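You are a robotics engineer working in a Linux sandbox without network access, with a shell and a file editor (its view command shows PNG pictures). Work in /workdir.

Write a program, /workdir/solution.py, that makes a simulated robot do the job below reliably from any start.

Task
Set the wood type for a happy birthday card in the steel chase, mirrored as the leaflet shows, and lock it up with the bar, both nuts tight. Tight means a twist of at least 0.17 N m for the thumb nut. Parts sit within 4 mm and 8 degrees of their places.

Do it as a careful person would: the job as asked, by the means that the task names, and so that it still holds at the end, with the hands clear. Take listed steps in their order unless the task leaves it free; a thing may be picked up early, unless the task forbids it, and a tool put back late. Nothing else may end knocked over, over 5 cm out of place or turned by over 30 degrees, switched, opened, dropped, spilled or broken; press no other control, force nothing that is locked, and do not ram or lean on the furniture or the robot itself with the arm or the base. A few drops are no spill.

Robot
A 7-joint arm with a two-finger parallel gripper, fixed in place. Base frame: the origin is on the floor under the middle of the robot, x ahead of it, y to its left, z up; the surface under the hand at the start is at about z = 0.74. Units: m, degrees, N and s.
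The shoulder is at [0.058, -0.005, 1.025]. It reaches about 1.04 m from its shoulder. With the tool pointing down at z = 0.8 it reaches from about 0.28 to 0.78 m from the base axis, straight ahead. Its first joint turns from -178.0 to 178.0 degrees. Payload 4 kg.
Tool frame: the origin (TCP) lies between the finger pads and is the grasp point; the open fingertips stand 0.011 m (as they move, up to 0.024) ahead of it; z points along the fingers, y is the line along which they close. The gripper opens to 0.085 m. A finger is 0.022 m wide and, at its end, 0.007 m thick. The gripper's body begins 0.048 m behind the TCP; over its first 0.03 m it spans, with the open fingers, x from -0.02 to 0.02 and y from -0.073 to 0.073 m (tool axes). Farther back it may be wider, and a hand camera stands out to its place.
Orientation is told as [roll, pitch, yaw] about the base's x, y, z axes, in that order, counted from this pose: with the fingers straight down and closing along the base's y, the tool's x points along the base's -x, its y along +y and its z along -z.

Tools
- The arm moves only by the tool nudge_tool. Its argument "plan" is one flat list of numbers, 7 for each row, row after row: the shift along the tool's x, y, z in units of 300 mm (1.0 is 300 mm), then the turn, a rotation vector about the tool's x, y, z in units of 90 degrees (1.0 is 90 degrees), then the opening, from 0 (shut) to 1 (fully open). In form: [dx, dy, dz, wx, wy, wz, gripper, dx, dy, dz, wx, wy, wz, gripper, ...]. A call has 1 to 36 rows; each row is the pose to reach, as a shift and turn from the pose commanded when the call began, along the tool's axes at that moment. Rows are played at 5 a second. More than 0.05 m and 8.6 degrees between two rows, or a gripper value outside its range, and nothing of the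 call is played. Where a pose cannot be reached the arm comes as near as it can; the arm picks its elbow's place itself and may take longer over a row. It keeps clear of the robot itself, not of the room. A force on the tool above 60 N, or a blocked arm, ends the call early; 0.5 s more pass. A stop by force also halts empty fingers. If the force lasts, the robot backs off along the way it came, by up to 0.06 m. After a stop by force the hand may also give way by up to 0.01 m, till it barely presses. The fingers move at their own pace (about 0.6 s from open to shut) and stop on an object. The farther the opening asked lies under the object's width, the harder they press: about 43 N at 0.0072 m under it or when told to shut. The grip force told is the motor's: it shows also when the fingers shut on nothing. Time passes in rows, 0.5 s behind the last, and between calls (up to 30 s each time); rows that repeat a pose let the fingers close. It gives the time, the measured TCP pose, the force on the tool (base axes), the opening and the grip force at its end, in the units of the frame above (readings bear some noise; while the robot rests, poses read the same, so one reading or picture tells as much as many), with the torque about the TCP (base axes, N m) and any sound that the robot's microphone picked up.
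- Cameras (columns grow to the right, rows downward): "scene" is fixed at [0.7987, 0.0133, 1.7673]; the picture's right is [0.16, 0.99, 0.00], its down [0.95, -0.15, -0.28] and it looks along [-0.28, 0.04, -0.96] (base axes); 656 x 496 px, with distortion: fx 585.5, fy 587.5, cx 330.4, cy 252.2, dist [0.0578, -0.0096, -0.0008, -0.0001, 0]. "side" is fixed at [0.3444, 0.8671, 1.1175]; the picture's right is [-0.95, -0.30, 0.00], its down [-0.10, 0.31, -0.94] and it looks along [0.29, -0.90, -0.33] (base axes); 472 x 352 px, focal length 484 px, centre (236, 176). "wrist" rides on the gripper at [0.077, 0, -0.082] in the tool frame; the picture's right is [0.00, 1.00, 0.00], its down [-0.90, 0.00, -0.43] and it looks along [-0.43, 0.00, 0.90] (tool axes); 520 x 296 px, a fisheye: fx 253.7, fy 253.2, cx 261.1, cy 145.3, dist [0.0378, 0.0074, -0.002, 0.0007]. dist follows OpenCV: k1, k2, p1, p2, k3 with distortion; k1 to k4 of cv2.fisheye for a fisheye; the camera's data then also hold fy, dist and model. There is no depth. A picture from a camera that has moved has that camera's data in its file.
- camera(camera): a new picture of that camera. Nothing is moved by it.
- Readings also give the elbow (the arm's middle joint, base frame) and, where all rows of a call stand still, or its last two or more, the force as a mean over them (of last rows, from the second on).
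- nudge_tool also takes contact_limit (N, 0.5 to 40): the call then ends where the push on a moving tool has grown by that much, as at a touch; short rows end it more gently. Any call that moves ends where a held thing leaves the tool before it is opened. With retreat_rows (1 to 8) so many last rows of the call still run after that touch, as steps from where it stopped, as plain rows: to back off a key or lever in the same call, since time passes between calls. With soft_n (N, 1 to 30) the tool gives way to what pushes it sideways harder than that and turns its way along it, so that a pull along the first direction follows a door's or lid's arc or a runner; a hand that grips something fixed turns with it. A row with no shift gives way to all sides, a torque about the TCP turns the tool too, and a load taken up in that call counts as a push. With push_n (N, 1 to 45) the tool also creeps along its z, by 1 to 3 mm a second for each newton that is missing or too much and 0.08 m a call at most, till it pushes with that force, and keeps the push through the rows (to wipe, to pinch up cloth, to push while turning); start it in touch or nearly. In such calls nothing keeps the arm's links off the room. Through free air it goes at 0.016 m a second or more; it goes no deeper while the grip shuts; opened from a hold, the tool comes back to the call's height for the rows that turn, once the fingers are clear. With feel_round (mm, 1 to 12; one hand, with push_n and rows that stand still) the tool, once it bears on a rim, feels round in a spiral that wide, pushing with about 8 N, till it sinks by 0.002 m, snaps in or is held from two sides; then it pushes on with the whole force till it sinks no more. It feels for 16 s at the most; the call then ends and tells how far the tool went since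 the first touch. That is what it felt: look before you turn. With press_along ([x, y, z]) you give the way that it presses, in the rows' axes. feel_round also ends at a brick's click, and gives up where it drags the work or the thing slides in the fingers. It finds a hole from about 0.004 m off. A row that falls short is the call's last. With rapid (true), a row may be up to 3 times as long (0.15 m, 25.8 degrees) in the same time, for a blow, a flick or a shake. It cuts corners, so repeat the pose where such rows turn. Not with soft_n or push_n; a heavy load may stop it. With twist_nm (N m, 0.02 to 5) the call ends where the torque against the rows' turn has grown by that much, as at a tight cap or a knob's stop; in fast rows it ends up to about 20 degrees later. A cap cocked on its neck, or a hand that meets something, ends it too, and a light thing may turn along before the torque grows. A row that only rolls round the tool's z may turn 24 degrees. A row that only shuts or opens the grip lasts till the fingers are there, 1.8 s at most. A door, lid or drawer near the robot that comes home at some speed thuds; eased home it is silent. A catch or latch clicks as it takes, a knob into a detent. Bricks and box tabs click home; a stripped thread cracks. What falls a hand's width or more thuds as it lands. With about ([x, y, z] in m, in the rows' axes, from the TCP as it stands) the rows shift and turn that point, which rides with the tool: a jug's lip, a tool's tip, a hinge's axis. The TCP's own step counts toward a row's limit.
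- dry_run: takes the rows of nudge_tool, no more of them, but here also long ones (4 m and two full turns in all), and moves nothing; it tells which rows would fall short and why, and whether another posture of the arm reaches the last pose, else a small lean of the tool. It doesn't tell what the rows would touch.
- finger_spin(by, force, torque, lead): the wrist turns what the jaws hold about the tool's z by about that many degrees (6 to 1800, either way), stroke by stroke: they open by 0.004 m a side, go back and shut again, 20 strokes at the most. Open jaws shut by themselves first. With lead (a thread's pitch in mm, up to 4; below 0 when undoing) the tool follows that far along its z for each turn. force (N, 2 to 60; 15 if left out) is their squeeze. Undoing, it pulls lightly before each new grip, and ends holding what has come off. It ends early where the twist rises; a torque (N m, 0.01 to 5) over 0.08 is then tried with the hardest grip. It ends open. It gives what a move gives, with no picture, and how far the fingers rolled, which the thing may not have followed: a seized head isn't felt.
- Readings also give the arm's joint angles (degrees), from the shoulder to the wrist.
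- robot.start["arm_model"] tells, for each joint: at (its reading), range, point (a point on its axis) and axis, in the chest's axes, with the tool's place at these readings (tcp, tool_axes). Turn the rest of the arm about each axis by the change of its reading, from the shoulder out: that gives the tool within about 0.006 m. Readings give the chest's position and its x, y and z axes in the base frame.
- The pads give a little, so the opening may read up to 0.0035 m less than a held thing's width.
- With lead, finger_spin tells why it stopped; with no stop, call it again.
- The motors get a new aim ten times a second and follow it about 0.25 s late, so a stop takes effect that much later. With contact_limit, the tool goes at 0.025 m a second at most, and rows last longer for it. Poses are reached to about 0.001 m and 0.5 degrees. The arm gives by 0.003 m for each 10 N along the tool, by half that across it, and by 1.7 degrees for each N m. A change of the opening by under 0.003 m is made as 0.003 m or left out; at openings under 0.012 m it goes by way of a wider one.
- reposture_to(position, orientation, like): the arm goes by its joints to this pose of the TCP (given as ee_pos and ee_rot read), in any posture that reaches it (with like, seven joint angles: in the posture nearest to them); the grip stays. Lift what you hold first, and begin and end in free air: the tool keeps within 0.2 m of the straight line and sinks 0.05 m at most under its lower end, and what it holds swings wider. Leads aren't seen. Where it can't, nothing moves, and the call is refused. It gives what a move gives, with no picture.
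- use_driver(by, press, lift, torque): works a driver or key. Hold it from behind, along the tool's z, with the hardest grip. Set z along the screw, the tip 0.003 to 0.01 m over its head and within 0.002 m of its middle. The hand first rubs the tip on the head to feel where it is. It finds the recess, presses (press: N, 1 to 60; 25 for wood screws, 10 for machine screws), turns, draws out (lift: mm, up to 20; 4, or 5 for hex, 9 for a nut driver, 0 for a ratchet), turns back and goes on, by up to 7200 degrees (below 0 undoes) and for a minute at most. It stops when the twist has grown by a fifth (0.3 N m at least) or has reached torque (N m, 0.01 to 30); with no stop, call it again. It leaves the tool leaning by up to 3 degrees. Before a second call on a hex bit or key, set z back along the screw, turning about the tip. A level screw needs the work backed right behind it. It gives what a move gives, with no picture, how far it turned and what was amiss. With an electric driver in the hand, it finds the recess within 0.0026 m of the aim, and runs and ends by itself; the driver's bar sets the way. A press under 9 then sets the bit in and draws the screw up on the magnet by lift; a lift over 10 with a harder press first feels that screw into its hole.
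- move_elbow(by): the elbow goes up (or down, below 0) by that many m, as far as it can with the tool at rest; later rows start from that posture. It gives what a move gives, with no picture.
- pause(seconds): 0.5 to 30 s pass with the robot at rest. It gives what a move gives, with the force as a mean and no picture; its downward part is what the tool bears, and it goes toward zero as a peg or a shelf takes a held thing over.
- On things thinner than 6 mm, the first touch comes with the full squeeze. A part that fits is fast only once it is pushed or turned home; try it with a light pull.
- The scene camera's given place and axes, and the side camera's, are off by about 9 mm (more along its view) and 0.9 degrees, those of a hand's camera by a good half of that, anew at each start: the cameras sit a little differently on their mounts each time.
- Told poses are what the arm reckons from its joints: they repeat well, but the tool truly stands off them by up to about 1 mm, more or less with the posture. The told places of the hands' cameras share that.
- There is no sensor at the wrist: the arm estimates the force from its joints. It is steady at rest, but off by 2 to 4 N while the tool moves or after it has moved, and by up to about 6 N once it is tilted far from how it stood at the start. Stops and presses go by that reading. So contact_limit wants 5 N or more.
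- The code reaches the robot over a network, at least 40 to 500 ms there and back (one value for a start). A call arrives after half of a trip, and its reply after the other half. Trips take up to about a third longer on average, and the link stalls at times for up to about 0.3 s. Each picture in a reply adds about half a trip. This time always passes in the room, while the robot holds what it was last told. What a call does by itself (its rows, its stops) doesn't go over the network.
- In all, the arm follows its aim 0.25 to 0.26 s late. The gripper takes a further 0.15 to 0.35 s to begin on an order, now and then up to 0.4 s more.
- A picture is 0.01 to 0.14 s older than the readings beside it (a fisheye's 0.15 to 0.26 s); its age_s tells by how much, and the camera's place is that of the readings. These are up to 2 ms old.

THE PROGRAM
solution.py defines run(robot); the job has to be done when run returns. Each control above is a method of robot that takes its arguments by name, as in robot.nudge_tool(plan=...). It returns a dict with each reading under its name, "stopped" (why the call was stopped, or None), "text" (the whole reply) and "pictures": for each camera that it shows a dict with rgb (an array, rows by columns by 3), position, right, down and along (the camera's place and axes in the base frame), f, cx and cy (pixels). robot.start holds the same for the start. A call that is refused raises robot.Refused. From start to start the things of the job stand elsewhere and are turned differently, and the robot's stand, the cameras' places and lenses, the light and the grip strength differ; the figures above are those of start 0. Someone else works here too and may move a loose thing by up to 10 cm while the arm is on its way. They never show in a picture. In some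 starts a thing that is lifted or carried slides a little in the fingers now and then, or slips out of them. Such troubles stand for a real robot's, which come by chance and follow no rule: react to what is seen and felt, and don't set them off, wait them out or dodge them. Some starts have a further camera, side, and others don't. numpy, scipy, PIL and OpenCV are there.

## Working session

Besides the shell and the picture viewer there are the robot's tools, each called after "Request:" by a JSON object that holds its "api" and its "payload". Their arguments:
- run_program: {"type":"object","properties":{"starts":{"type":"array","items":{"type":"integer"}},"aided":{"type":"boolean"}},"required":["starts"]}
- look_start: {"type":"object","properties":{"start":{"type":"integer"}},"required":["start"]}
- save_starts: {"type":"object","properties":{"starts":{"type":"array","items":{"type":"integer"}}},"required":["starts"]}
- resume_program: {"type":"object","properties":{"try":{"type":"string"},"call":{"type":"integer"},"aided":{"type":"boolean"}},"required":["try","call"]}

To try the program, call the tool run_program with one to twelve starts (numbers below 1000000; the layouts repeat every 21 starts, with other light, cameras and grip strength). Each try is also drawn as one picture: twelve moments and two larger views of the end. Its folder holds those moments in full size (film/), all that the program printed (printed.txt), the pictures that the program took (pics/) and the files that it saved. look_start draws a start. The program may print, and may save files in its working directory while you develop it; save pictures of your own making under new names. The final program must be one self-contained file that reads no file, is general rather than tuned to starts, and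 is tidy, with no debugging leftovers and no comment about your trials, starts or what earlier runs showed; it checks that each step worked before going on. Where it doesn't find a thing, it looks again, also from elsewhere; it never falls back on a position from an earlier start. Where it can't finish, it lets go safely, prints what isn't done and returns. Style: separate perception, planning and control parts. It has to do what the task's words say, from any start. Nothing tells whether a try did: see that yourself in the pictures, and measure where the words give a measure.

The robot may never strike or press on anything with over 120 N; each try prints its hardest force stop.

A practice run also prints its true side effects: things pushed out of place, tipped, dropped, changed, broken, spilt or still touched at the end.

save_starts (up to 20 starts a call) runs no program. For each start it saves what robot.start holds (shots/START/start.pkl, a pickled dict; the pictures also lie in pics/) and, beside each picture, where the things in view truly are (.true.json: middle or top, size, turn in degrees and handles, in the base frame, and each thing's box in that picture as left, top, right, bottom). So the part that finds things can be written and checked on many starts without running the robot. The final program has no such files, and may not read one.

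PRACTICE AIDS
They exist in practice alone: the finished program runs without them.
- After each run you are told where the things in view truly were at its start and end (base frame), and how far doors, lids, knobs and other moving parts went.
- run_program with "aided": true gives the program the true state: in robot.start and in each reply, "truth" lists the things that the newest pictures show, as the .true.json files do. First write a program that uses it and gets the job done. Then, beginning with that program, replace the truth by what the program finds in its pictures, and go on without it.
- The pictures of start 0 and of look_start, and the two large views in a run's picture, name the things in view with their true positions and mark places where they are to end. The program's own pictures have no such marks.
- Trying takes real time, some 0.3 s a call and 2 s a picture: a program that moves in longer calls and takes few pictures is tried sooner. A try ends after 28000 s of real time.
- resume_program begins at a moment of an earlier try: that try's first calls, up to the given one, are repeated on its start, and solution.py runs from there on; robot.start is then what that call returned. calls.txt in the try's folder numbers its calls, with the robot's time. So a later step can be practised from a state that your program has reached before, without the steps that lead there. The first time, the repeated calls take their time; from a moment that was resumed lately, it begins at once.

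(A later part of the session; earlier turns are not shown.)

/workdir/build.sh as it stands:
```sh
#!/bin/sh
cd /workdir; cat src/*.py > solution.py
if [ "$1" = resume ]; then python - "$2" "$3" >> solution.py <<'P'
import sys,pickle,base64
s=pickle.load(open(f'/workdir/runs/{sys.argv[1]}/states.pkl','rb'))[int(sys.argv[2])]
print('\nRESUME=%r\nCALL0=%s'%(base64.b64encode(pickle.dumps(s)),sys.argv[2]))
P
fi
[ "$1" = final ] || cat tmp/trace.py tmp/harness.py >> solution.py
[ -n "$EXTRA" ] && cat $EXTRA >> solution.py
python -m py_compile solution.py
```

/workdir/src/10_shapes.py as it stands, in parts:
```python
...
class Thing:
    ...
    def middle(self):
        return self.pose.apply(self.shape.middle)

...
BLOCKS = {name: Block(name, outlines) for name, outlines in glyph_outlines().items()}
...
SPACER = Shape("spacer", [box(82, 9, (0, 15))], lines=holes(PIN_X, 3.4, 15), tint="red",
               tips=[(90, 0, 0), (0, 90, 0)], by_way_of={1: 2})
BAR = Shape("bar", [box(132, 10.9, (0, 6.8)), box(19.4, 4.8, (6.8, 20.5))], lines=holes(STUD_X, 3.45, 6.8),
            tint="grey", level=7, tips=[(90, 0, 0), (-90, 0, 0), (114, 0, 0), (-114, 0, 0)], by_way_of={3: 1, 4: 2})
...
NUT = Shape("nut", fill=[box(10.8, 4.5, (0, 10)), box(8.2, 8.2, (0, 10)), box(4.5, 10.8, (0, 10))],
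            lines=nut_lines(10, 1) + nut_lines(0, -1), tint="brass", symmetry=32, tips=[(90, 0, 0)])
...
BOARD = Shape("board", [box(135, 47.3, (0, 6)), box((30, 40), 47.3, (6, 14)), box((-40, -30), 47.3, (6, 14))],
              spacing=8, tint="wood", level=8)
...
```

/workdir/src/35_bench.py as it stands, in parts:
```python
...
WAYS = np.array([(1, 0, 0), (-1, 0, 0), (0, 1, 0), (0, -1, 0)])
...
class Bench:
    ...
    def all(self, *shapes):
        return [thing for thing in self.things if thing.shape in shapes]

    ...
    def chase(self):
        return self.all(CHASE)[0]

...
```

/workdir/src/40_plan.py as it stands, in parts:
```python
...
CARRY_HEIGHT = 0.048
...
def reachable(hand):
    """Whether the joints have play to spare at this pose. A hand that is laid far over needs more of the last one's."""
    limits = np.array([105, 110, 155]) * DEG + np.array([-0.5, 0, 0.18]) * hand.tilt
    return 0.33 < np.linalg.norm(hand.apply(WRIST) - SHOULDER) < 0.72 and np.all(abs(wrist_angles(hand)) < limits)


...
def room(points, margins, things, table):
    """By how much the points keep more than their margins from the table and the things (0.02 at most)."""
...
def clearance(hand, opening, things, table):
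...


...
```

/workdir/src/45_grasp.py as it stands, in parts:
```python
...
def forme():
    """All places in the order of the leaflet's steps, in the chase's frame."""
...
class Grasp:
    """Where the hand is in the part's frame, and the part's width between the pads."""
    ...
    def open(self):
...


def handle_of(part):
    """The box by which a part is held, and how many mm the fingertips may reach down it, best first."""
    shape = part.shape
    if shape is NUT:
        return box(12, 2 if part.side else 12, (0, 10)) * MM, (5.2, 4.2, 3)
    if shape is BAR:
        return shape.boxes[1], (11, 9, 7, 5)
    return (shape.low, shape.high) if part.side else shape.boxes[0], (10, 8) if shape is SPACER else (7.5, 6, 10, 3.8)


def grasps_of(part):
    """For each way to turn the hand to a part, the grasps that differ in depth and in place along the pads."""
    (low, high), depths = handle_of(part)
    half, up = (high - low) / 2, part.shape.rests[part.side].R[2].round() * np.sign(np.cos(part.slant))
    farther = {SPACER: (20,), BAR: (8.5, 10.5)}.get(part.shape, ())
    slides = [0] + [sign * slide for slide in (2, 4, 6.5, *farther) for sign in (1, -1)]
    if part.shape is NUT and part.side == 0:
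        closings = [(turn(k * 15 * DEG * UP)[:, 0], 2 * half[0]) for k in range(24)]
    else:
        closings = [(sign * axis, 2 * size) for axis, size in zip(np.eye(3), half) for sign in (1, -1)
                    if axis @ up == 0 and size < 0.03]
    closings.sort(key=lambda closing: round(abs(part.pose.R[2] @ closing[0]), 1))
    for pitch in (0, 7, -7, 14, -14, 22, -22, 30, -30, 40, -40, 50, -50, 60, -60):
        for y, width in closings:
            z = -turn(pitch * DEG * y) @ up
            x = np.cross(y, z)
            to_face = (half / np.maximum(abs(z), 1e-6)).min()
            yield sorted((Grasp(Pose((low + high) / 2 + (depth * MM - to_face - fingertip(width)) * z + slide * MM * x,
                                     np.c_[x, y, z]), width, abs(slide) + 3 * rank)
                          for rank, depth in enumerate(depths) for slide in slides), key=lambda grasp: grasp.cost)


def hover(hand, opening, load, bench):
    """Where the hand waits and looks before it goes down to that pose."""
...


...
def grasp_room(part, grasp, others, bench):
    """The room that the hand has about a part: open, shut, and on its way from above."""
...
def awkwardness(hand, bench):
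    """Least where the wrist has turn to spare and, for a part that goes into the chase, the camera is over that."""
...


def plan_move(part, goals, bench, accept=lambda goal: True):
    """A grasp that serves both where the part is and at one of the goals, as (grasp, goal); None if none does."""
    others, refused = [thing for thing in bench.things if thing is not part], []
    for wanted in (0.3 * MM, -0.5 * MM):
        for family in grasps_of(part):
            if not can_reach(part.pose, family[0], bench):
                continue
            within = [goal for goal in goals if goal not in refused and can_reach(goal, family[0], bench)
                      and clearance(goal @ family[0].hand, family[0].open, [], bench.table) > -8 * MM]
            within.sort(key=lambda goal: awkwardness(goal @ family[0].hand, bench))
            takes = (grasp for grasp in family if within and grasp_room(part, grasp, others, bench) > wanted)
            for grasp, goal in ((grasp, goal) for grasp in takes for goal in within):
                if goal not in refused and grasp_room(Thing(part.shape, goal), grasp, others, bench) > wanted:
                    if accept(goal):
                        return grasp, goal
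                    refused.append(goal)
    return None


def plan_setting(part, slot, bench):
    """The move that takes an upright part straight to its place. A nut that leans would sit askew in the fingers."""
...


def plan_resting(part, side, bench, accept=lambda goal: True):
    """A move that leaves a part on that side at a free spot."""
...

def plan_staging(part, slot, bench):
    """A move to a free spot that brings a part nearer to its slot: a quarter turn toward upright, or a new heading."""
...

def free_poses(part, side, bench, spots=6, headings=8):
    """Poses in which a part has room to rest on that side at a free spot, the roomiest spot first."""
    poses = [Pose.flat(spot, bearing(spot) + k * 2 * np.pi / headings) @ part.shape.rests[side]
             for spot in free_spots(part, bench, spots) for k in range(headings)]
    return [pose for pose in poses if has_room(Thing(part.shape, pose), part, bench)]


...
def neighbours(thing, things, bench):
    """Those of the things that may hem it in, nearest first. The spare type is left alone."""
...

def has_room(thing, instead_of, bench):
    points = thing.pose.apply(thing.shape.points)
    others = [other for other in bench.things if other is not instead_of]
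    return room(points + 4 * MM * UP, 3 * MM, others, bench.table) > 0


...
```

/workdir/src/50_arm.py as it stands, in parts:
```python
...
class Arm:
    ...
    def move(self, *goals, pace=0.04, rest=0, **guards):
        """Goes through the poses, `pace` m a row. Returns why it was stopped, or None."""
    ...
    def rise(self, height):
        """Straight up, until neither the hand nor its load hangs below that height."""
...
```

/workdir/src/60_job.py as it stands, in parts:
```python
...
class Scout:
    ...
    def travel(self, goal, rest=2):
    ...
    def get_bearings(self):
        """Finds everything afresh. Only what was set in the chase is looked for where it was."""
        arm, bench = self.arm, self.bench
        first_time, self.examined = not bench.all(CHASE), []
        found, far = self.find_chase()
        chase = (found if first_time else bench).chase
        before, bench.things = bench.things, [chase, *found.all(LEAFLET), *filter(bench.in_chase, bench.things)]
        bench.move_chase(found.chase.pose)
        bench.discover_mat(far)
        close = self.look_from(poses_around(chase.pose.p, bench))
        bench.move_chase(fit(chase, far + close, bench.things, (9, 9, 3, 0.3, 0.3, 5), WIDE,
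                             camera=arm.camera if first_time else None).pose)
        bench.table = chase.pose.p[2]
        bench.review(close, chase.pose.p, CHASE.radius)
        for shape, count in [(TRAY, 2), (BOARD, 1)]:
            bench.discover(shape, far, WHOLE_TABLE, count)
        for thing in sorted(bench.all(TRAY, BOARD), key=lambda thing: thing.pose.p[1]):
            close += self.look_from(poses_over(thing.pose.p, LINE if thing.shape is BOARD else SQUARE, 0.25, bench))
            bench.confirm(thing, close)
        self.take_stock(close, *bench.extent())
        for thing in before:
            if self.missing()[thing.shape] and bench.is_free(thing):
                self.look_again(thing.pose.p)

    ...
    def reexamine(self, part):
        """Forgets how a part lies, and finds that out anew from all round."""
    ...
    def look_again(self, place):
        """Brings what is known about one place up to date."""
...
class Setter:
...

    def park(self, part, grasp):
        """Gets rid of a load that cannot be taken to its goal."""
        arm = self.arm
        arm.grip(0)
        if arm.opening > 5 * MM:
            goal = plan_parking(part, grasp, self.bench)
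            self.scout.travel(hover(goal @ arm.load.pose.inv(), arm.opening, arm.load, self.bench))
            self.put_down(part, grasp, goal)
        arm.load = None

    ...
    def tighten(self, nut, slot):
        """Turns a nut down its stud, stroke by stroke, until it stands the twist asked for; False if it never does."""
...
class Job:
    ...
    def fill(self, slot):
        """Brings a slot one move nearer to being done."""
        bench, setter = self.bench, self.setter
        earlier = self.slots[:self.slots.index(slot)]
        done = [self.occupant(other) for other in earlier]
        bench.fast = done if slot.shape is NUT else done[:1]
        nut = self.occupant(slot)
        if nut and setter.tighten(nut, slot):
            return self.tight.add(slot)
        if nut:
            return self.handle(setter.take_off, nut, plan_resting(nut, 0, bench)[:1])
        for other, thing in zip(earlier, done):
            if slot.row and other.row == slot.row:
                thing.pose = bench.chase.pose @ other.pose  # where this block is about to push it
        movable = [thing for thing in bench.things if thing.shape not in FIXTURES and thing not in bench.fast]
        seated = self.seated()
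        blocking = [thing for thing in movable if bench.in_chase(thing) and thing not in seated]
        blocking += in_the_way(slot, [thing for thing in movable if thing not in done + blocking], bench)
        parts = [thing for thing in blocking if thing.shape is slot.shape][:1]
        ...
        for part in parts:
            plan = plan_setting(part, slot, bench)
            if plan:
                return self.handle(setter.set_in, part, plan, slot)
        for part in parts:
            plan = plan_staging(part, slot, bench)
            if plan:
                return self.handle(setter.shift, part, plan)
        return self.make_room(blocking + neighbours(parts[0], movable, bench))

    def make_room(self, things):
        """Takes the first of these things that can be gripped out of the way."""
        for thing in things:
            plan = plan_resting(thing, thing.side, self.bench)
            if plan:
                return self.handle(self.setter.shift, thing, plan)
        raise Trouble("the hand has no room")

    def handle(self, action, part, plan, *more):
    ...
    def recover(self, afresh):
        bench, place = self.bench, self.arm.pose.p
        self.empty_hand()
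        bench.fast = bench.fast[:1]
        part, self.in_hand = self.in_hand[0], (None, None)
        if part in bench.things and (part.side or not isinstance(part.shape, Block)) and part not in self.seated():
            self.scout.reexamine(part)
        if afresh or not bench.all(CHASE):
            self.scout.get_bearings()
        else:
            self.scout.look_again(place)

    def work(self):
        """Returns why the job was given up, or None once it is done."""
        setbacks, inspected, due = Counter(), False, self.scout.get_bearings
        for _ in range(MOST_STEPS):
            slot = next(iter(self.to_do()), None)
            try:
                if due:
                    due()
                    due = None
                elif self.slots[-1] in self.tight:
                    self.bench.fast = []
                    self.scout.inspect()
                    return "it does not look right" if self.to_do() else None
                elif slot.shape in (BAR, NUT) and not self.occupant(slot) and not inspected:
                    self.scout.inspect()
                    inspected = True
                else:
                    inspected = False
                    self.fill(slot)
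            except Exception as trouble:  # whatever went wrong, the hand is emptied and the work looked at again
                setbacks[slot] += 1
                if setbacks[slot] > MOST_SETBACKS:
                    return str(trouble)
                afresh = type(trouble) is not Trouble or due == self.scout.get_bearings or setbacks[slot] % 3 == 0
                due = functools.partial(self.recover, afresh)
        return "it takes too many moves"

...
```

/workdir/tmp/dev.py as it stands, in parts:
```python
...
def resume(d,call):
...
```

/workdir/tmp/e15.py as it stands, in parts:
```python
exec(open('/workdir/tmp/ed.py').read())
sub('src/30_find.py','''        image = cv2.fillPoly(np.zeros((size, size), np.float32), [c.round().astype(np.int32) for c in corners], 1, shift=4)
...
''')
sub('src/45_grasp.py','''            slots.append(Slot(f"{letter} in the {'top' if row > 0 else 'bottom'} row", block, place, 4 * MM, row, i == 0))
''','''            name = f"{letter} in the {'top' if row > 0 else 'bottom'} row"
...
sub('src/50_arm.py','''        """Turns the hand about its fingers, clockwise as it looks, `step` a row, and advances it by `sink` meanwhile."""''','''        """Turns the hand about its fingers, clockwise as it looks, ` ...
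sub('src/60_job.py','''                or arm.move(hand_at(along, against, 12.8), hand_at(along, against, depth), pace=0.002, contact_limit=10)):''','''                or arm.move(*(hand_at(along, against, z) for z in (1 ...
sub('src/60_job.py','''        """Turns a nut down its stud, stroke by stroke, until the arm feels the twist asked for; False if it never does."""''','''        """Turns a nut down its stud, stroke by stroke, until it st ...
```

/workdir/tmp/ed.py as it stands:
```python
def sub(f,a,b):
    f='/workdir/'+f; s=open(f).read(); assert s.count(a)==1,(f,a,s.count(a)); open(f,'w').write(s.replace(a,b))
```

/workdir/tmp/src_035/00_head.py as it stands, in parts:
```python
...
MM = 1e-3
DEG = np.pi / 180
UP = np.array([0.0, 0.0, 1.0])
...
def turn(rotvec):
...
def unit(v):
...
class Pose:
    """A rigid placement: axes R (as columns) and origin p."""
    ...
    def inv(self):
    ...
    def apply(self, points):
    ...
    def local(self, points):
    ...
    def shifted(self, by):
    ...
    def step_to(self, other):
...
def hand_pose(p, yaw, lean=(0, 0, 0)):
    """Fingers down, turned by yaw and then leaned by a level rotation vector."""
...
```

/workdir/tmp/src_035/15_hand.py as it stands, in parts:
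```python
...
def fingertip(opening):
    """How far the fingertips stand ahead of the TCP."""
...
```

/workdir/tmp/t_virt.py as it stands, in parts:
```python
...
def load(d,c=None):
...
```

```bash
cd /workdir && sed -n 203,320p runs/037_start108/trace.txt | grep -v "elbow" | cut -c1-210
```

```text
== #369 t819 the bar
   confirm bar True 0.73 moved -0.5 -0.1 -0.0 0.0 0.0 0.2 
   #374 picked at 784.3 65.6 758.6 side 0 slant 4 w 38.8 open 39.9 grasp 0.0 4.3 32.1 tilt 7 j 7.5 65.0 -1.1 43.1 7.7 64.2 -17.4
   DROP -15.5 33.8 43.1 0.5 -0.5 -0.8
  !! TROUBLE #377 test drop
  recover #377 
   chase True 0.93 -0.2 0.0 -0.0 -0.0 0.0 0.1
   adopt [] ['1.40', '1.01', '0.94'] doubt ['bar', 'bar']
   adopt [('bar', 0, '8', '672.4 19.0 756.8')] ['0.61'] doubt []
   examined bar 673.2 19.3 755.9 5 -> [('bar', 0)]
   adopt [] ['0.57', '0.53', '0.52', '0.50', '0.48', '0.48'] doubt ['I']
   missing []
   chase True 0.76 0.2 0.0 0.1 0.0 0.0 0.0
== #401 t906 the bar
   confirm bar True 0.67 moved 0.1 0.2 -0.1 -0.0 0.0 0.1 
   #406 picked at 672.5 19.4 757.4 side 0 slant 7 w 38.8 open 39.9 grasp 0.0 -2.0 34.5 tilt 0 j -6.1 50.5 -11.8 77.0 8.6 46.7 -3.8
   in hand: ('-0.2 0.1 0.4 0.2 -0.2 0.1', '0.74')
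   chase True 0.97 -0.3 -0.3 -0.1 0.0 0.0 -0.1
   #409 move  at -0.4 0.6 18.4 0.2 -0.2 0.2 F 1.0 -0.8 -3.5
   #410 move  at -0.6 0.3 0.2 0.2 0.0 0.2 F 0.7 -0.1 -1.7
   chase True 0.91 -0.1 -0.0 -0.0 0.0 0.0 0.1
   confirm bar True 0.81 moved 0.5 0.7 -0.0 -0.0 -0.0 0.0 slot -0.7 0.5 -0.0 0.0 -0.0 0.0
   chase True 0.82 0.4 0.3 0.1 -0.0 0.0 -0.0
== #419 t944 the left nut
   confirm nut True 0.71 moved -0.6 0.2 -0.0 0.0 -0.0 -0.0 
   #425 picked at 698.1 -200.7 744.7 side 0 slant 0 w 24.0 open 24.8 grasp 0.0 0.0 29.1 tilt 0 j -22.6 64.3 -14.6 47.9 14.0 69.0 101.0
   in hand: ('-0.1 -0.0 0.1 -0.0 0.3 0.0', '0.87')
   chase True 0.93 0.1 -0.1 -0.0 0.0 0.0 0.1
   #428 move  at 0.0 0.3 12.9 0.1 0.0 -60.4 F 0.1 0.2 0.3
   #429 move STOP stopped in row 5: the force on the tool chang at -0.1 0.2 5.8 0.1 0.0 -60.4 F -0.3 0.5 0.6
   chase True 0.93 0.1 0.3 -0.0 0.0 0.0 0.0
   confirm nut True 0.78 moved 0.4 0.1 -0.0 -0.0 -0.0 0.0 slot -0.1 0.4 6.0 0.0 -0.0 -60.0
== #432 t978 the left nut
   chase True 0.67 -0.3 -0.4 -0.0 -0.0 -0.0 0.2
   #435 gauge True -0.4 0.3 6.4 0.79
   chase True 0.52 -0.6 -1.0 0.0 0.0 0.0 -0.4
   #443 gauge True -0.4 0.4 6.1 0.73
   chase True 0.59 1.1 0.8 0.0 -0.0 -0.0 0.1
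   #451 gauge True 0.2 -0.1 2.6 0.78
   chase True 0.56 -2.2 -0.2 -0.0 -0.0 0.0 -0.1
   #459 gauge True -0.4 0.3 4.3 0.75
   chase True 0.50 -0.2 -0.5 -0.0 -0.0 0.0 -0.2
   #467 gauge True -0.5 0.4 3.8 0.75
   chase True 0.53 0.4 -0.3 0.0 -0.0 0.0 0.1
   #475 gauge True -0.4 0.4 3.1 0.73
   chase True 0.48 1.9 0.3 0.0 -0.0 -0.0 -0.0
   #483 gauge True 0.2 -0.1 0.0 0.71
   twist felt 0 turned 260 drops  grip 22.9
   chase True 0.64 0.2 0.3 -0.0 -0.0 0.0 0.4
   #521 gauge True 0.1 -0.0 -0.5 0.70
   twist felt 0 turned 260 drops  grip 22.1
   chase True 0.59 0.3 -0.2 0.0 -0.0 -0.0 0.0
   #559 gauge True -0.0 0.0 -1.3 0.72
   twist felt 3 turned 146 drops 0.34 0.35 0.19 0.20 grip 23.0
   chase True 0.81 -1.1 0.9 -0.1 -0.0 0.0 -0.1
== #595 t1260 the right nut
   confirm nut True 0.76 moved 0.1 0.3 0.0 0.0 -0.0 2.4 
   #600 picked at 691.7 76.2 748.3 side 0 slant 26 w 24.0 open 24.4 grasp 0.0 0.0 29.1 tilt 0 j 4.6 45.9 -5.1 97.0 26.7 12.6 -28.4
   DROP 44.0 -18.1 34.9 4.9 -2.7 65.9
  !! TROUBLE #603 test drop
  recover #603 
   adopt [] ['0.56', '0.55', '0.55', '0.55', '0.54', '0.53'] doubt ['L', 'I']
   adopt [('nut', 0, '18', '594.8 -90.5 770.3')] ['1.56'] doubt []
   missing []
== #611 t1291 I in the bottom row
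   confirm nut True 0.64 moved 0.7 -0.2 0.0 -0.0 0.0 3.8 slot -1.6 21.6 19.9 -13.2 -14.7 -84.1
   #616 picked at 595.5 -90.6 770.3 side 0 slant 18 w 24.0 open 24.8 grasp 0.0 0.0 29.1 tilt 0 j -15.7 61.0 -21.0 55.7 20.3 84.7 0.6
   in hand: ('-0.5 -0.1 -0.5 -0.0 -0.3 0.0', '0.61')
   #619 move STOP stopped in row 18: the force on the tool chan at 180.2 -88.5 -3.5 0.1 0.2 58.5 F -0.8 -0.5 0.7
   confirm nut True 0.77 moved -1.2 0.7 0.0 0.0 -0.0 0.0 
== #622 t1321 I in the bottom row
   confirm R True 0.80 moved -0.9 -0.6 -0.0 -0.0 0.0 -0.6 slot -16.6 -0.9 -0.0 -0.0 -0.0 -0.6
   #628 picked at 571.8 -75.2 757.3 side 0 slant 0 w 34.0 open 34.0 grasp 2.0 0.0 40.0 tilt 0 j -18.7 44.9 -16.9 89.4 16.2 48.0 83.5
   in hand: ('-0.3 -0.2 -0.6 -0.1 -0.6 -0.1', '0.75')
   #631 move STOP stopped in row 18: the force on the tool chan at -299.4 -99.9 -5.3 -0.4 0.0 27.6 F 1.0 -0.1 1.8
   confirm R True 0.73 moved -0.3 -0.2 -0.0 0.0 0.0 -0.2 
== #634 t1381 R in the bottom row
   confirm * True 0.68 moved -0.0 -0.1 -0.0 -0.0 -0.0 -0.1 slot 33.0 52.3 -0.2 -0.0 0.0 -0.2
   #639 picked at 624.2 -108.8 757.1 side 0 slant 0 w 34.0 open 34.0 grasp 0.0 0.0 40.0 tilt 0 j -21.3 51.1 -19.7 76.1 18.5 55.5 86.7
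   in hand: ('-0.8 -0.1 0.7 0.0 -0.0 -0.3', '0.75')
   confirm * True 0.73 moved 0.9 -0.6 -0.0 -0.0 0.0 -0.2 
== #646 t1443 * in the top row
   confirm H True 0.75 moved 0.5 -0.4 0.0 -0.0 -0.0 -0.0 slot -24.3 0.5 0.0 0.0 -0.0 -0.0
   #652 picked at 625.0 -82.6 757.3 side 0 slant 0 w 34.0 open 34.0 grasp 2.0 0.0 40.0 tilt 0 j -19.8 51.3 -21.5 76.5 20.2 55.9 82.8
   in hand: ('-0.8 -0.1 0.7 0.0 -0.4 -0.3', '0.67')
   confirm H True 0.76 moved 0.3 -0.3 -0.0 0.0 0.0 -0.7 
== #658 t1504 H in the top row
   confirm A True 0.74 moved 0.5 -0.3 -0.0 -0.0 -0.0 0.2 slot -21.2 0.5 -0.0 0.0 -0.0 0.2
   #663 picked at 625.5 -61.1 757.3 side 0 slant 0 w 34.0 open 34.0 grasp 2.0 0.0 40.0 tilt 0 j -18.7 51.3 -23.3 77.3 22.1 55.6 79.5
   in hand: ('-0.7 -0.3 0.7 -0.1 -0.6 0.2', '0.71')
   #667 move STOP stopped in row 18: the force on the tool chan at -3.1 -175.0 -6.5 -0.1 0.1 -9.6 F -0.1 -0.4 1.6
   confirm A True 0.71 moved -0.5 -1.0 -0.0 0.0 0.0 -0.2 
== #670 t1566 A in the top row
   confirm bar True 0.79 moved 0.5 -0.5 -0.0 0.0 -0.0 0.0 slot -20.9 -80.3 -0.1 0.1 -0.0 -0.1
   #675 move  at -21.0 -79.7 17.3 0.1 0.1 -0.2 F -0.2 3.8 -13.7
   #675 picked at 545.2 -37.9 755.8 side 0 slant 0 w 38.8 open 39.9 grasp 0.0 -2.0 32.5 tilt 0 j -5.4 41.2 -1.3 97.7 1.5 40.9 1.9
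   DROP 167.6 -209.0 42.4 0.1 -0.1 46.1
  !! TROUBLE #678 test drop
  recover #678 
   missing ['bar']
== #686 t1626 A in the top row
   confirm T False 0.13 moved 0.0 0.0 0.0 0.0 0.0 0.0 slot -6.5 -52.0 0.0 0.0 0.0 0.0
   confirm T False 0.14 moved 0.0 0.0 0.0 0.0 0.0 0.0 slot -6.5 -52.0 0.0 0.0 0.0 0.0
  !! TROUBLE #690 it is not where it was
  recover #690 
   chase False 0.09 0.0 0.0 0.0 0.0 0.0 0.0
  !! TROUBLE in recovery #697 the chase has moved
  recover #697 afresh
   adopt [('chase', 0, '0', '535.5 -95.3 750.7')] ['1.27', '0.75', '0.69', '0.64', '0.61'] doubt []
   confirm I False 0.25 moved 0.0 0.0 0.0 0.0 0.0 0.0 slot 40.1 -52.3 -0.0 0.0 -0.0 3.5
   review dropped ['I']
   adopt [('tray', 0, '0', '650.1 -322.7 755.3'), ('tray', 0, '0', '649.3 226.1 755.3')] ['1.64', '1.45', '0.70', '0.69', '0.66'] doubt []
   adopt [('board', 0, '0', '742.9 -48.6 756.7')] ['1.43', '0.61'] doubt []
   confirm tray False 0.31 moved 0.0 0.0 0.0 0.0 0.0 0.0 
```

View /workdir/runs/037_start108/film.png

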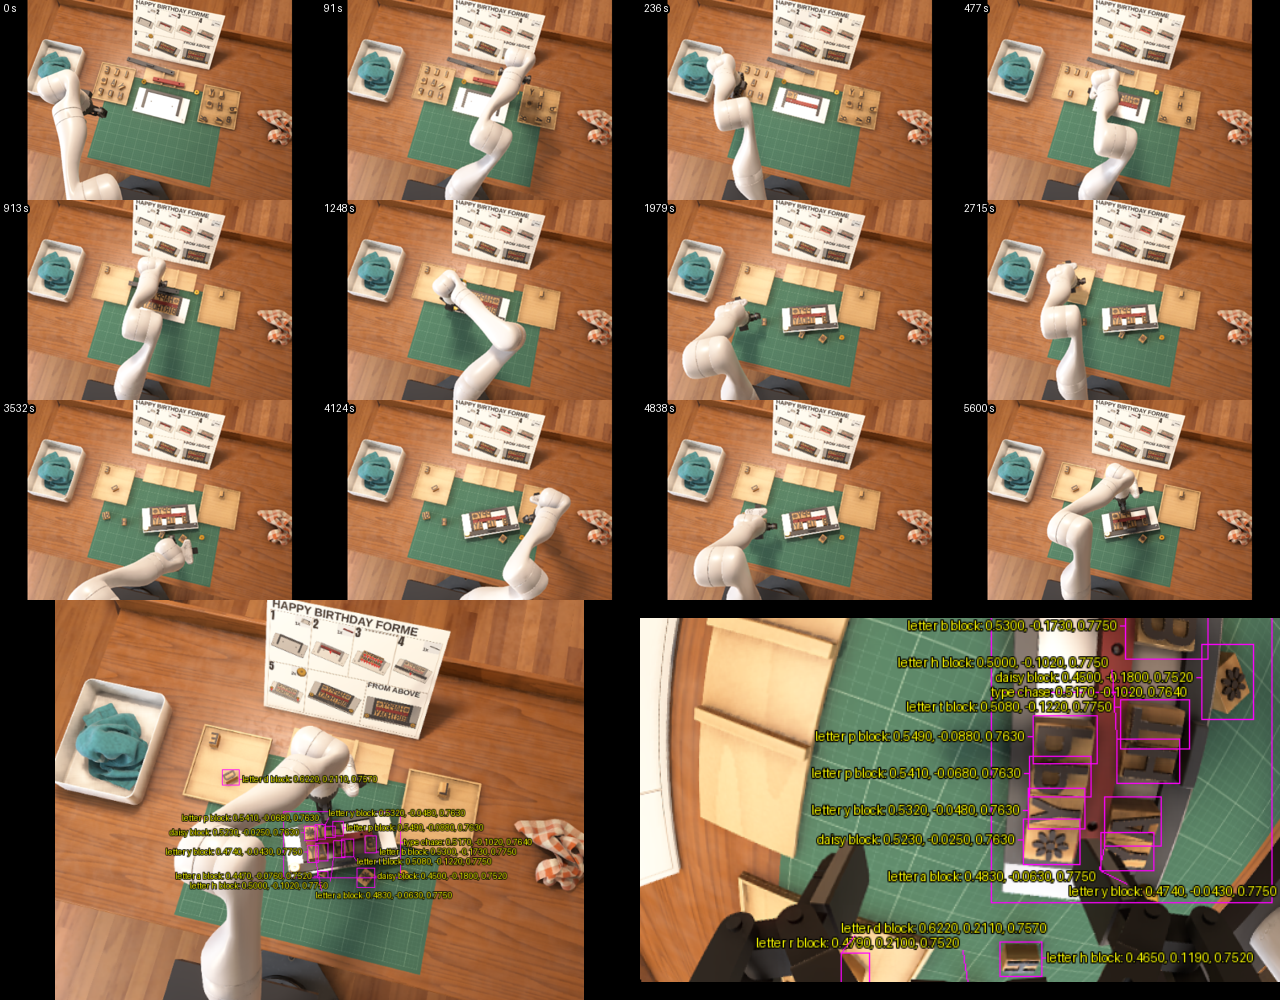

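```bash
cd /workdir && awk '/== #40[0-9]/{p=1} p' runs/037_start95/trace.txt | grep -v "elbow\|chase True" | cut -c1-190 | head -150; python - <<'E'
exec(open('/workdir/tmp/dev.py').read())
S=pickle.load(open('runs/037_start108/states.pkl','rb'))
for c in (595,611,622):
    th=S[c]['things']; ch=[Pose(p,R) for n,p,R in th if n=='chase'][0]
    for n,p,R in th:
        if n=='I': print(c,(ch.inv()@Pose(p,R)).p*1e3,Pose().step_to(ch.inv()@Pose(p,R))[3:]/DEG)
E
```

```text
== #401 t764 the left nut
   confirm nut True 0.62 moved 0.4 -0.1 0.0 0.0 0.0 0.0 
   #406 picked at 699.4 224.9 750.9 side 0 slant 0 w 24.0 open 25.0 grasp 0.0 0.0 29.1 tilt 0 j 11.9 66.6 -23.9 43.8 23.0 72.8 60.9
   DROP 101.6 31.7 36.2 -0.0 -0.1 -43.4
  !! TROUBLE #409 test drop
  recover #409 
   missing ['nut']
== #423 t805 the left nut
   confirm nut True 0.64 moved 0.1 -0.6 -0.0 0.0 -0.0 1.0 
   #429 picked at 684.5 -39.8 747.0 side 0 slant 7 w 24.0 open 25.0 grasp 0.0 0.0 29.1 tilt 0 j 10.2 56.2 33.3 72.4 -38.6 57.4 -133.5
   DROP 139.2 84.6 35.4 -0.1 -2.0 46.3
  !! TROUBLE #432 test drop
  recover #432 
   adopt [('nut', 0, '0', '602.3 50.0 745.0'), ('nut', 0, '0', '638.5 204.9 751.0')] ['2.00', '1.68', '1.01'] doubt ['nut']
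   adopt [] ['0.56', '0.52', '0.51', '0.50', '0.50', '0.49'] doubt ['I']
   missing []
== #446 t849 the left nut
   confirm nut True 0.64 moved -0.2 0.6 0.0 0.0 -0.0 -0.0 slot 242.5 86.4 -6.8 -0.1 -0.2 -10.2
   #452 move  at 242.9 86.3 13.3 -0.1 -0.2 -10.2 F -0.8 1.2 -1.8
   #452 picked at 638.4 205.3 751.0 side 0 slant 0 w 24.0 open 24.6 grasp 0.0 0.0 29.1 tilt 0 j 9.7 57.3 -21.6 65.1 20.8 61.4 57.7
   in hand: ('-0.1 -0.0 0.0 0.0 0.4 -0.0', '0.72')
   #455 move  at 0.3 -0.4 12.9 0.0 0.1 -59.8 F 0.4 0.9 -0.5
   #456 move  at 0.1 -0.0 -0.2 0.1 -0.0 -59.8 F 1.0 1.5 1.4
   in hand: ('-0.0 0.0 0.2 0.0 0.2 -0.0', '0.73')
   #460 move  at -0.1 0.1 12.9 0.3 -0.0 -59.8 F 0.1 0.5 -0.6
   #461 move  at 0.7 0.4 -0.3 0.3 -0.0 -59.8 F -0.4 -0.6 -0.0
   in hand: ('0.1 0.0 -0.2 0.0 0.1 -0.0', '0.91')
   confirm nut True 0.77 moved 0.0 0.0 0.0 -0.0 -0.0 0.0 
   #472 move STOP stopped in row 10: the force on the tool chan at 551.5 0.3 769.8 F -2.4 1.4 0.4
  !! TROUBLE #472 the hand met something
  recover #472 afresh
   adopt [('nut', 0, '2', '555.0 -14.5 745.0')] ['0.79'] doubt []
   examined nut 555.0 -15.0 745.0 5 -> [('nut', 0)]
   adopt [('chase', 0, '0', '523.6 146.3 751.0')] ['1.39', '0.72', '0.61', '0.59', '0.57'] doubt []
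   adopt [('tray', 0, '0', '650.1 -173.7 745.5'), ('tray', 0, '0', '649.2 375.7 745.4')] ['1.84', '1.75', '0.78', '0.74'] doubt []
   adopt [('board', 0, '0', '741.9 101.2 746.9')] ['1.58', '0.80'] doubt []
   confirm tray True 0.82 moved 0.2 -0.2 -0.1 -0.1 0.0 0.1 
   confirm board True 0.64 moved 5.5 -0.1 -0.1 -0.0 0.0 0.0 
   confirm tray True 0.81 moved 0.3 0.3 -0.1 -0.1 0.1 -0.0 
   adopt [('nut', 0, '0', '602.6 50.0 744.9'), ('nut', 0, '0', '555.5 -15.1 745.0')] ['1.78', '1.76'] doubt []
   adopt [('E', 0, '0', '709.3 428.0 756.5'), ('L', 0, '0', '710.3 -173.9 756.5')] ['0.85', '0.79', '0.57', '0.47', '0.41', '0.28'] doubt []
known chase leaflet spacer * Y P P A H * Y A D H T R I B bar tray tray board nut nut E L | missing [] table 740.0
   missing []
== #544 t1031 the left nut
   confirm nut True 0.69 moved 0.4 0.1 0.0 0.0 -0.0 0.0 
   #549 picked at 602.7 50.4 744.9 side 0 slant 0 w 24.0 open 25.0 grasp 0.0 0.0 29.1 tilt 0 j -2.7 48.8 -13.9 83.7 13.8 49.4 74.3
   in hand: ('-0.3 -0.0 0.0 -0.0 0.5 -0.0', '0.76')
   #552 move  at -0.2 -0.1 13.1 0.1 0.2 -60.1 F -0.3 0.9 -1.0
   #553 move STOP stopped in row 5: the force on the tool chang at 0.0 -0.3 6.0 0.1 0.2 -60.1 F -0.5 0.1 -0.7
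   confirm nut True 0.66 moved 0.1 -0.1 -0.0 0.0 -0.0 -0.2 slot 0.1 -0.1 6.0 0.0 -0.0 -60.2
== #556 t1054 the left nut
   #558 gauge True -0.0 -0.1 5.8 0.73
   #566 gauge True -0.2 -0.2 5.0 0.73
   #574 gauge True -0.1 -0.1 4.1 0.70
   #582 gauge True -0.1 -0.1 3.7 0.69
   #590 gauge True -0.0 -0.1 2.8 0.68
   #598 gauge True 0.1 0.0 1.9 0.67
   #606 gauge True -0.1 -0.0 1.5 0.64
   #614 gauge True 0.1 0.0 0.7 0.65
   twist felt 0 turned 260 drops  grip 23.6
   #652 gauge True -0.0 -0.1 0.0 0.60
   twist felt 3 turned 171 drops 0.32 0.19 0.12 0.11 0.27 0.21 grip 24.2
== #695 t1255 the right nut
   confirm nut True 0.71 moved -0.3 -0.2 -0.0 0.0 -0.0 -0.0 
   #701 picked at 555.2 -14.6 745.0 side 0 slant 0 w 24.0 open 25.0 grasp 0.0 0.0 29.1 tilt 0 j -10.1 43.9 -13.0 95.2 13.2 42.3 80.6
   DROP -0.4 0.2 36.1 -0.2 -0.0 29.9
  !! TROUBLE #704 test drop
  recover #704 
   adopt [('nut', 0, '0', '620.3 76.8 744.9')] ['1.83'] doubt []
   missing []
== #718 t1295 the right nut
   confirm nut True 0.68 moved 0.5 -0.5 0.0 0.0 -0.0 0.0 
   #723 picked at 620.3 76.7 744.9 side 0 slant 0 w 24.0 open 25.0 grasp 0.0 0.0 29.1 tilt 0 j 0.5 50.9 -13.2 78.7 12.9 51.9 72.9
   DROP 0.5 0.5 36.0 -0.1 0.0 29.9
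  !! TROUBLE #726 test drop
  recover #726 
   adopt [] ['1.40', '0.86'] doubt ['nut']
   adopt [('nut', 1, '1', '644.2 91.2 752.1')] ['0.51'] doubt []
   examined nut 644.2 90.6 750.8 5 -> [('nut', 1)]
   missing []
== #750 t1353 the left nut
   confirm nut True 0.60 moved 1.2 0.7 0.0 0.0 -0.0 -2.8 slot 0.0 -0.6 -1.6 -5.2 7.7 -2.5
   #755 move STOP stopped in row 4: the force on the tool chang at -0.1 -0.6 -1.5 -5.3 7.6 -2.5 F -2.5 0.2 0.3
  !! TROUBLE #757 it did not come up with the hand
  recover #757 
   examined nut 415.4 77.6 756.4 4 -> []
   missing ['nut']
== #779 t1406 the left nut
   confirm nut True 0.50 moved -6.6 -2.8 -0.0 0.0 0.0 14.5 
  !! TROUBLE #785 the grip missed
  recover #785 
   examined nut 638.8 88.8 752.1 5 -> []
   adopt [] ['1.40', '0.72'] doubt ['nut']
   adopt [('nut', 1, '1', '572.1 83.7 752.2')] ['0.50'] doubt []
   examined nut 572.0 84.1 750.8 5 -> [('nut', 1)]
   missing ['nut']
== #819 t1493 the left nut
   confirm nut False 0.14 moved 0.0 0.0 0.0 -0.0 -0.0 0.0 
   confirm nut True 0.42 moved -5.9 -1.4 -0.0 0.0 0.0 -7.2 
   #827 picked at 567.5 85.2 754.0 side 1 slant 12 w 24.0 open 24.6 grasp 0.0 23.3 5.0 tilt 90 j 8.9 45.2 11.6 90.2 -26.0 50.2 -62.0
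   in hand: ('2.3 0.0 1.4 -0.0 10.2 0.5', '0.80')
   confirm nut True 0.60 moved -1.0 0.4 -0.0 -0.0 -0.0 -0.4 
== #840 t1537 the left nut
   confirm nut True 0.62 moved -0.7 1.3 0.0 -0.0 -0.0 1.5 
   #846 picked at 478.3 271.8 750.8 side 1 slant 0 w 24.0 open 24.2 grasp 0.0 17.2 22.4 tilt 60 j 12.6 50.4 -2.3 88.6 -32.1 56.5 -48.9
   in hand: ('-0.7 0.1 -0.3 -0.0 0.1 -0.0', '0.92')
   confirm nut True 0.82 moved 0.4 -1.2 0.0 0.0 0.0 0.0 
== #860 t1580 the left nut
   confirm nut True 0.81 moved -0.2 -0.2 0.0 0.0 -0.0 0.0 
   #866 picked at 420.2 358.6 745.0 side 0 slant 0 w 24.0 open 24.2 grasp 0.0 0.0 29.1 tilt 0 j 61.3 46.1 27.5 93.4 -27.4 47.3 -66.9
   in hand: ('-0.3 0.0 -0.1 0.0 0.4 -0.0', '0.72')
   #869 move  at 0.0 -0.0 13.1 0.3 -0.1 -60.1 F -0.8 -0.5 -1.1
   #870 move STOP stopped in row 4: the force on the tool chang at -0.2 0.0 9.9 0.3 0.0 -60.1 F -0.2 0.6 -1.1
   in hand: ('-0.2 -0.0 0.1 0.0 0.3 -0.0', '0.73')
   #874 move  at 0.5 -0.2 13.4 -0.1 -0.1 -60.1 F 0.7 -0.3 -1.2
   #875 move STOP stopped in row 4: the force on the tool chang at 0.3 0.1 9.9 -0.1 -0.1 -60.1 F 0.5 0.0 -0.3
   in hand: ('-0.1 0.0 0.1 -0.0 0.3 0.0', '0.72')
   #879 move  at 1.3 -0.2 13.2 0.1 -0.2 -60.1 F -1.2 -1.7 -0.1
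   #880 move STOP stopped in row 5: the force on the tool chang at 1.5 -0.3 9.9 0.1 -0.2 -60.1 F -0.6 -1.0 0.3
   in hand: ('-0.0 0.0 0.0 -0.0 0.2 0.0', '0.72')
   #884 move  at -0.3 -0.7 12.9 -0.1 0.1 -59.6 F -1.1 -0.0 -0.3
   #885 move STOP stopped in row 4: the force on the tool chang at -0.5 -0.5 9.6 -0.2 0.2 -59.6 F -0.9 -0.3 0.5
   in hand: ('-0.1 -0.0 0.1 -0.1 0.2 0.0', '0.72')
   #889 move  at -1.0 -0.4 12.9 0.1 -0.2 -60.1 F -1.1 -0.0 -0.2
   #890 move STOP stopped in row 5: the force on the tool chang at -1.5 -0.2 9.3 0.1 -0.2 -60.1 F -0.8 0.0 -0.0
   in hand: ('-0.0 -0.0 0.1 -0.0 0.3 0.0', '0.71')
   #894 move  at -0.1 1.7 13.2 -0.0 0.1 -60.1 F -1.4 0.1 -1.1
   #895 move STOP stopped in row 4: the force on the tool chang at 0.5 1.6 9.4 -0.0 0.1 -60.1 F -1.3 -0.2 -0.7
   in hand: ('0.0 -0.1 0.1 0.0 0.2 -0.0', '0.75')
   confirm nut True 0.69 moved 0.7 -0.2 0.0 -0.0 -0.0 0.0 
  !! TROUBLE #914 it does not go in
  recover #914 afresh
   adopt [('nut', 0, '1', '510.3 -0.7 745.0')] ['0.82'] doubt []
   examined nut 510.7 -0.2 745.0 5 -> [('nut', 0)]
   adopt [('chase', 0, '0', '523.2 146.2 751.0')] ['1.39', '0.79', '0.62', '0.61', '0.58'] doubt []
   adopt [('tray', 0, '0', '650.2 -174.0 745.5'), ('tray', 0, '0', '649.0 375.6 745.4')] ['1.82', '1.64', '0.78', '0.69'] doubt []
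   adopt [('board', 0, '0', '741.8 101.1 746.9')] ['1.56', '0.78'] doubt []
   confirm tray True 0.83 moved 0.0 0.1 -0.0 -0.1 0.1 0.0 
   confirm board True 0.66 moved 5.5 -0.0 -0.1 -0.0 0.0 -0.0 
   confirm tray True 0.80 moved 0.5 0.3 -0.1 -0.0 0.0 -0.1 
   adopt [('nut', 0, '0', '510.5 -1.0 744.9')] ['1.60', '0.86'] doubt []
   adopt [('E', 0, '0', '709.3 427.9 756.5'), ('L', 0, '0', '710.2 -174.1 756.5')] ['0.85', '0.80', '0.54', '0.48', '0.41', '0.37'] doubt []
known chase leaflet spacer * Y P P A H * Y A D H T R I B bar tray tray board nut E L | missing ['nut'] table 739.9
   missing ['nut']
== #987 t1814 the left nut
   confirm nut True 0.70 moved -0.1 0.2 -0.0 0.0 -0.0 0.0 
   #992 picked at 510.5 -0.4 744.9 side 0 slant 0 w 24.0 open 24.2 grasp 0.0 0.0 29.1 tilt 0 j -9.7 40.1 -14.0 104.4 14.6 37.1 77.1
   in hand: ('-0.2 -0.0 0.1 0.0 0.4 -0.0', '0.69')
   #995 move  at 0.1 -0.1 12.7 -0.1 0.1 -60.0 F -0.6 1.8 0.3
   #996 move STOP stopped in row 4: the force on the tool chang at 0.2 0.0 9.7 -0.1 0.1 -60.0 F -1.3 0.6 1.1
595 [ 52.86 -19.55   5.97] [-0.   -0.01 -0.56]
611 [ 60.33 -19.35   5.97] [ 0.01 -0.01  3.51]
622 [ 60.33 -19.35   5.97] [ 0.01 -0.01  3.51]
```

```bash
cd /workdir && cp -r src tmp/src_037 && cat > tmp/e16.py <<'E'
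exec(open('/workdir/tmp/ed.py').read())
# pads must cover the part
sub('src/45_grasp.py','''    return (shape.low, shape.high) if part.side else shape.boxes[0], (10, 8) if shape is SPACER else (7.5, 6, 10, 3.8)
''','''    depths = (10, 8, 4.2) if shape is SPACER else (7.5, 6, 10, 3.8)
    return (shape.low, shape.high) if part.side else shape.boxes[0], depths


def covered(grasp, low, high):
    """How many square mm of a box's face the front of a pad lies on."""
    pad = np.mgrid[-10.5:11, 0:1, -14.5:0].reshape(3, -1).T * MM + fingertip(grasp.width) * UP
    points = grasp.hand.apply(pad)
    return np.all((points > low) & (points < high), 1).sum()
''')
sub('src/45_grasp.py','''            yield sorted((Grasp(Pose((low + high) / 2 + (depth * MM - to_face - fingertip(width)) * z + slide * MM * x,
                                     np.c_[x, y, z]), width, abs(slide) + 3 * rank)
                          for rank, depth in enumerate(depths) for slide in slides), key=lambda grasp: grasp.cost)
''','''            touching = Pose((low + high) / 2 - (to_face + fingertip(width)) * z, np.c_[x, y, z])
            family = [Grasp(touching @ Pose([slide * MM, 0, depth * MM]), width, abs(slide) + 3 * rank)
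                      for rank, depth in enumerate(depths) for slide in slides]
            yield sorted((grasp for grasp in family if covered(grasp, low, high) > 20), key=lambda grasp: grasp.cost)
''')
sub('src/45_grasp.py','''        for family in grasps_of(part):
''','''        for family in filter(None, grasps_of(part)):
''')
sub('src/45_grasp.py','''def free_poses(part, side''','''def plan_dragging(part, bench):
    """For a level part that the fingers cannot get round: the shut hand's pose on top of it, and the short way by
    which it is drawn to where they can. None if there is no need or no way."""
    def can_be_taken(way):
        before, part.pose = part.pose, part.pose.shifted(way)
        try:
            return has_room(part, part, bench) and plan_resting(part, part.side, bench)
        finally:
            part.pose = before

    others = [thing for thing in bench.things if thing is not part]
    top = part.pose.apply(part.shape.corners)[:, 2].max()
    hands = [hand_pose([*part.middle[:2], top + fingertip(0)], part.heading + half) for half in (0, np.pi)]
    hand = min(hands, key=lambda hand: awkwardness(hand, bench))
    if part.slant < 3 * DEG and reachable(hand) and not plan_resting(part, part.side, bench):
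        for way in np.vstack([WAYS * length * MM for length in (6, 9, 12, 18)]) @ turn(part.heading * UP).T:
            if min(clearance(pose, 0, others, bench.table) for pose in (hand, hand.shifted(way))) > -MM:
                if can_be_taken(way):
                    return hand, way
    return None


def free_poses(part, side''')
sub('src/60_job.py','''    def park(self, part, grasp):''','''    def drag(self, part, hand, way):
        """Sets the shut fingers lightly on top of a part and draws it along."""
        arm = self.arm
        arm.asked = 0
        self.scout.travel(hover(hand, 0, None, self.bench))
        arm.move(hand.shifted(0.01 * UP), hand.shifted(-4 * MM * UP), pace=0.003, contact_limit=5)
        arm.move(arm.aim.shifted(way + MM * unit(way)), pace=0.002, contact_limit=12)
        arm.rise(self.bench.table + CARRY_HEIGHT)
        part.pose = part.pose.shifted(way)
        self.scout.reexamine(part)

    def park(self, part, grasp):''')
sub('src/60_job.py','''        return self.make_room(blocking + neighbours(parts[0], movable, bench))
''','''        plan = plan_dragging(parts[0], bench)
        if plan:
            return setter.drag(parts[0], *plan)
        return self.make_room(blocking + neighbours(parts[0], movable, bench))
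''')
sub('src/60_job.py','''        """Takes the first of these things that can be gripped out of the way."""
        for thing in things:
            plan = plan_resting(thing, thing.side, self.bench)
            if plan:
                return self.handle(self.setter.shift, thing, plan)
''','''        """Takes the first of these things that can be gripped out of the way, and sees what it has left behind."""
        for thing in things:
            plan = plan_resting(thing, thing.side, self.bench)
            if plan:
                self.handle(self.setter.shift, thing, plan)
                return self.scout.look_again(self.last_place)
''')
sub('src/60_job.py','''        if nut and setter.tighten(nut, slot):
            return self.tight.add(slot)
''','''        if nut and setter.tighten(nut, slot):
            bench.fast.append(nut)
            return self.tight.add(slot)
''')
sub('src/60_job.py','''        bench.fast = bench.fast[:1]
''','')
sub('src/60_job.py','''                    self.bench.fast = []
''','''                    self.bench.fast = self.bench.all(NUT)
''')
sub('src/60_job.py','''        bench.table = chase.pose.p[2]
''','''        if first_time:
            bench.table = chase.pose.p[2]
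''')
E
python tmp/e16.py; awk 'length>120{print FILENAME":"FNR": "$0}' src/*.py; cat > tmp/t25.py <<'E'
exec(open('/workdir/tmp/dev.py').read())
cam,b,V=resume('037_start112',82)
sp=b.all(SPACER)[0]; print(b.chase.pose.local(sp.pose.p)*1e3, (b.chase.pose.inv()@sp.pose).yaw/DEG)
t=time.time(); print(plan_setting(sp,forme()[0],b),time.time()-t)
t=time.time(); print(plan_staging(sp,forme()[0],b),time.time()-t)
t=time.time(); r=plan_dragging(sp,b); print(r and (r[0].p,r[1]),time.time()-t)
for sh,side in [(NUT,0),(NUT,1),(BAR,0),(BAR,1),(BAR,3),(SPACER,0),(SPACER,1),(BLOCKS['I'],0),(BLOCKS['I'],1),(BLOCKS['A'],3)]:
    th=Thing(sh,sh.rests[side]); F=list(grasps_of(th)); print(sh.name,side,len(F),[len(f) for f in F[::len(F)//15]])
E
python tmp/t25.py
```

```text
[-6.75 77.04 -0.15] 0.911380671052011
None 5.626035690307617
None 6.528977394104004
None 6.403825759887695
nut 0 360 [21, 21, 21, 21, 21, 21, 21, 21, 21, 21, 21, 21, 21, 21, 21]
nut 1 60 [21, 21, 21, 21, 21, 21, 21, 21, 21, 21, 21, 14, 14, 14, 14]
bar 0 60 [44, 44, 44, 44, 44, 43, 43, 43, 43, 43, 43, 43, 43, 44, 44]
bar 1 60 [44, 44, 44, 44, 44, 44, 44, 44, 44, 43, 43, 43, 43, 43, 43]
bar 3 60 [44, 44, 44, 44, 44, 44, 44, 44, 44, 43, 43, 43, 43, 43, 43]
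spacer 0 30 [27, 27, 27, 26, 26, 26, 26, 24, 24, 24, 24, 24, 24, 24, 24]
spacer 1 30 [27, 27, 27, 26, 26, 26, 26, 24, 24, 24, 24, 24, 24, 24, 24]
I 0 60 [28, 28, 28, 28, 28, 28, 28, 28, 28, 28, 28, 28, 28, 21, 21]
I 1 60 [28, 28, 28, 28, 28, 28, 28, 28, 28, 28, 28, 28, 28, 21, 21]
A 3 60 [28, 28, 28, 28, 28, 28, 28, 28, 28, 28, 28, 28, 28, 28, 28]
```

```bash
cd /workdir && cat > tmp/t25.py <<'E'
exec(open('/workdir/tmp/dev.py').read())
cam,b,V=resume('037_start112',82)
sp=b.all(SPACER)[0]; print(b.chase.pose.local(b.all(BOARD)[0].pose.p)*1e3,(b.chase.pose.inv()@b.all(BOARD)[0].pose).yaw/DEG)
others=[t for t in b.things if t is not sp]
top = sp.pose.apply(sp.shape.corners)[:, 2].max()
hands = [hand_pose([*sp.middle[:2], top + fingertip(0)], sp.heading + half) for half in (0, np.pi)]
hand = min(hands, key=lambda hand: awkwardness(hand, b)); print(reachable(hand),clearance(hand,0,others,b.table))
p0=sp.pose
for l in (6,9,12):
    sp.pose=p0.shifted(b.chase.pose.R[:,1]*l*MM)
    fam=next(grasps_of(sp))
    print(l,room(sp.pose.apply(SPACER.points)+4*MM*UP,3*MM,others,b.table),len(free_poses(sp,0,b)),[round(grasp_room(sp,g,others,b)*1e3,1) for g in fam[:12]])
E
python tmp/t25.py
```

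```text
[ -7.01 149.77  -0.31] 175.30860828274635
True 0.004390552273168439
6 -0.0007845761320002436 48 [np.float64(-3.8), np.float64(-3.8), np.float64(-3.8), np.float64(-2.1), np.float64(-3.8), np.float64(-3.8), np.float64(-2.1), np.float64(-2.1), np.float64(-2.1), np.float64(-3.8), np.float64(-3.8), np.float64(-2.2)]
9 -0.003576227829710903 48 [np.float64(-3.8), np.float64(-3.8), np.float64(-3.8), np.float64(-2.1), np.float64(-3.8), np.float64(-3.8), np.float64(-2.1), np.float64(-2.1), np.float64(0.9), np.float64(-3.8), np.float64(-3.8), np.float64(-2.1)]
12 -0.005151033958358479 48 [np.float64(-2.6), np.float64(-2.6), np.float64(-2.6), np.float64(-1.8), np.float64(-2.7), np.float64(-2.5), np.float64(-1.8), np.float64(-1.8), np.float64(2.0), np.float64(-2.7), np.float64(-2.5), np.float64(-1.8)]
```

```bash
cd /workdir && python - <<'E'
exec(open('/workdir/tmp/ed.py').read())
sub('src/45_grasp.py','return has_room(part, part, bench) and plan_resting','return has_room(part, part, bench, -MM) and plan_resting')
sub('src/45_grasp.py','def has_room(thing, instead_of, bench):','def has_room(thing, instead_of, bench, margin=3 * MM):')
sub('src/45_grasp.py','return room(points + 4 * MM * UP, 3 * MM, others, bench.table) > 0','return room(points + 4 * MM * UP, margin, others, bench.table) > 0')
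E
cat > tmp/t25.py <<'E'
exec(open('/workdir/tmp/dev.py').read())
cam,b,V=resume('037_start112',82)
sp=b.all(SPACER)[0]
t=time.time(); r=plan_dragging(sp,b); print(r and (r[0].p,r[1]*1e3),time.time()-t)
E
python tmp/t25.py; echo "MAXCALLS=110" > tmp/x_cap2.py; EXTRA=tmp/x_cap2.py ./build.sh resume 037_start112 82; head -3 runs/037_start112/calls.txt; sed -n 80,84p runs/037_start112/calls.txt | cut -c1-100
```

```text
(array([0.66, 0.1 , 0.78]), array([8.98, 0.56, 0.  ])) 40.15420913696289
1 1.3 s nudge_tool
2 9.3 s reposture_to
3 10.6 s nudge_tool
80 162.2 s camera
81 166.2 s nudge_tool
82 166.4 s camera
83 188.3 s nudge_tool
84 189.6 s nudge_tool
```

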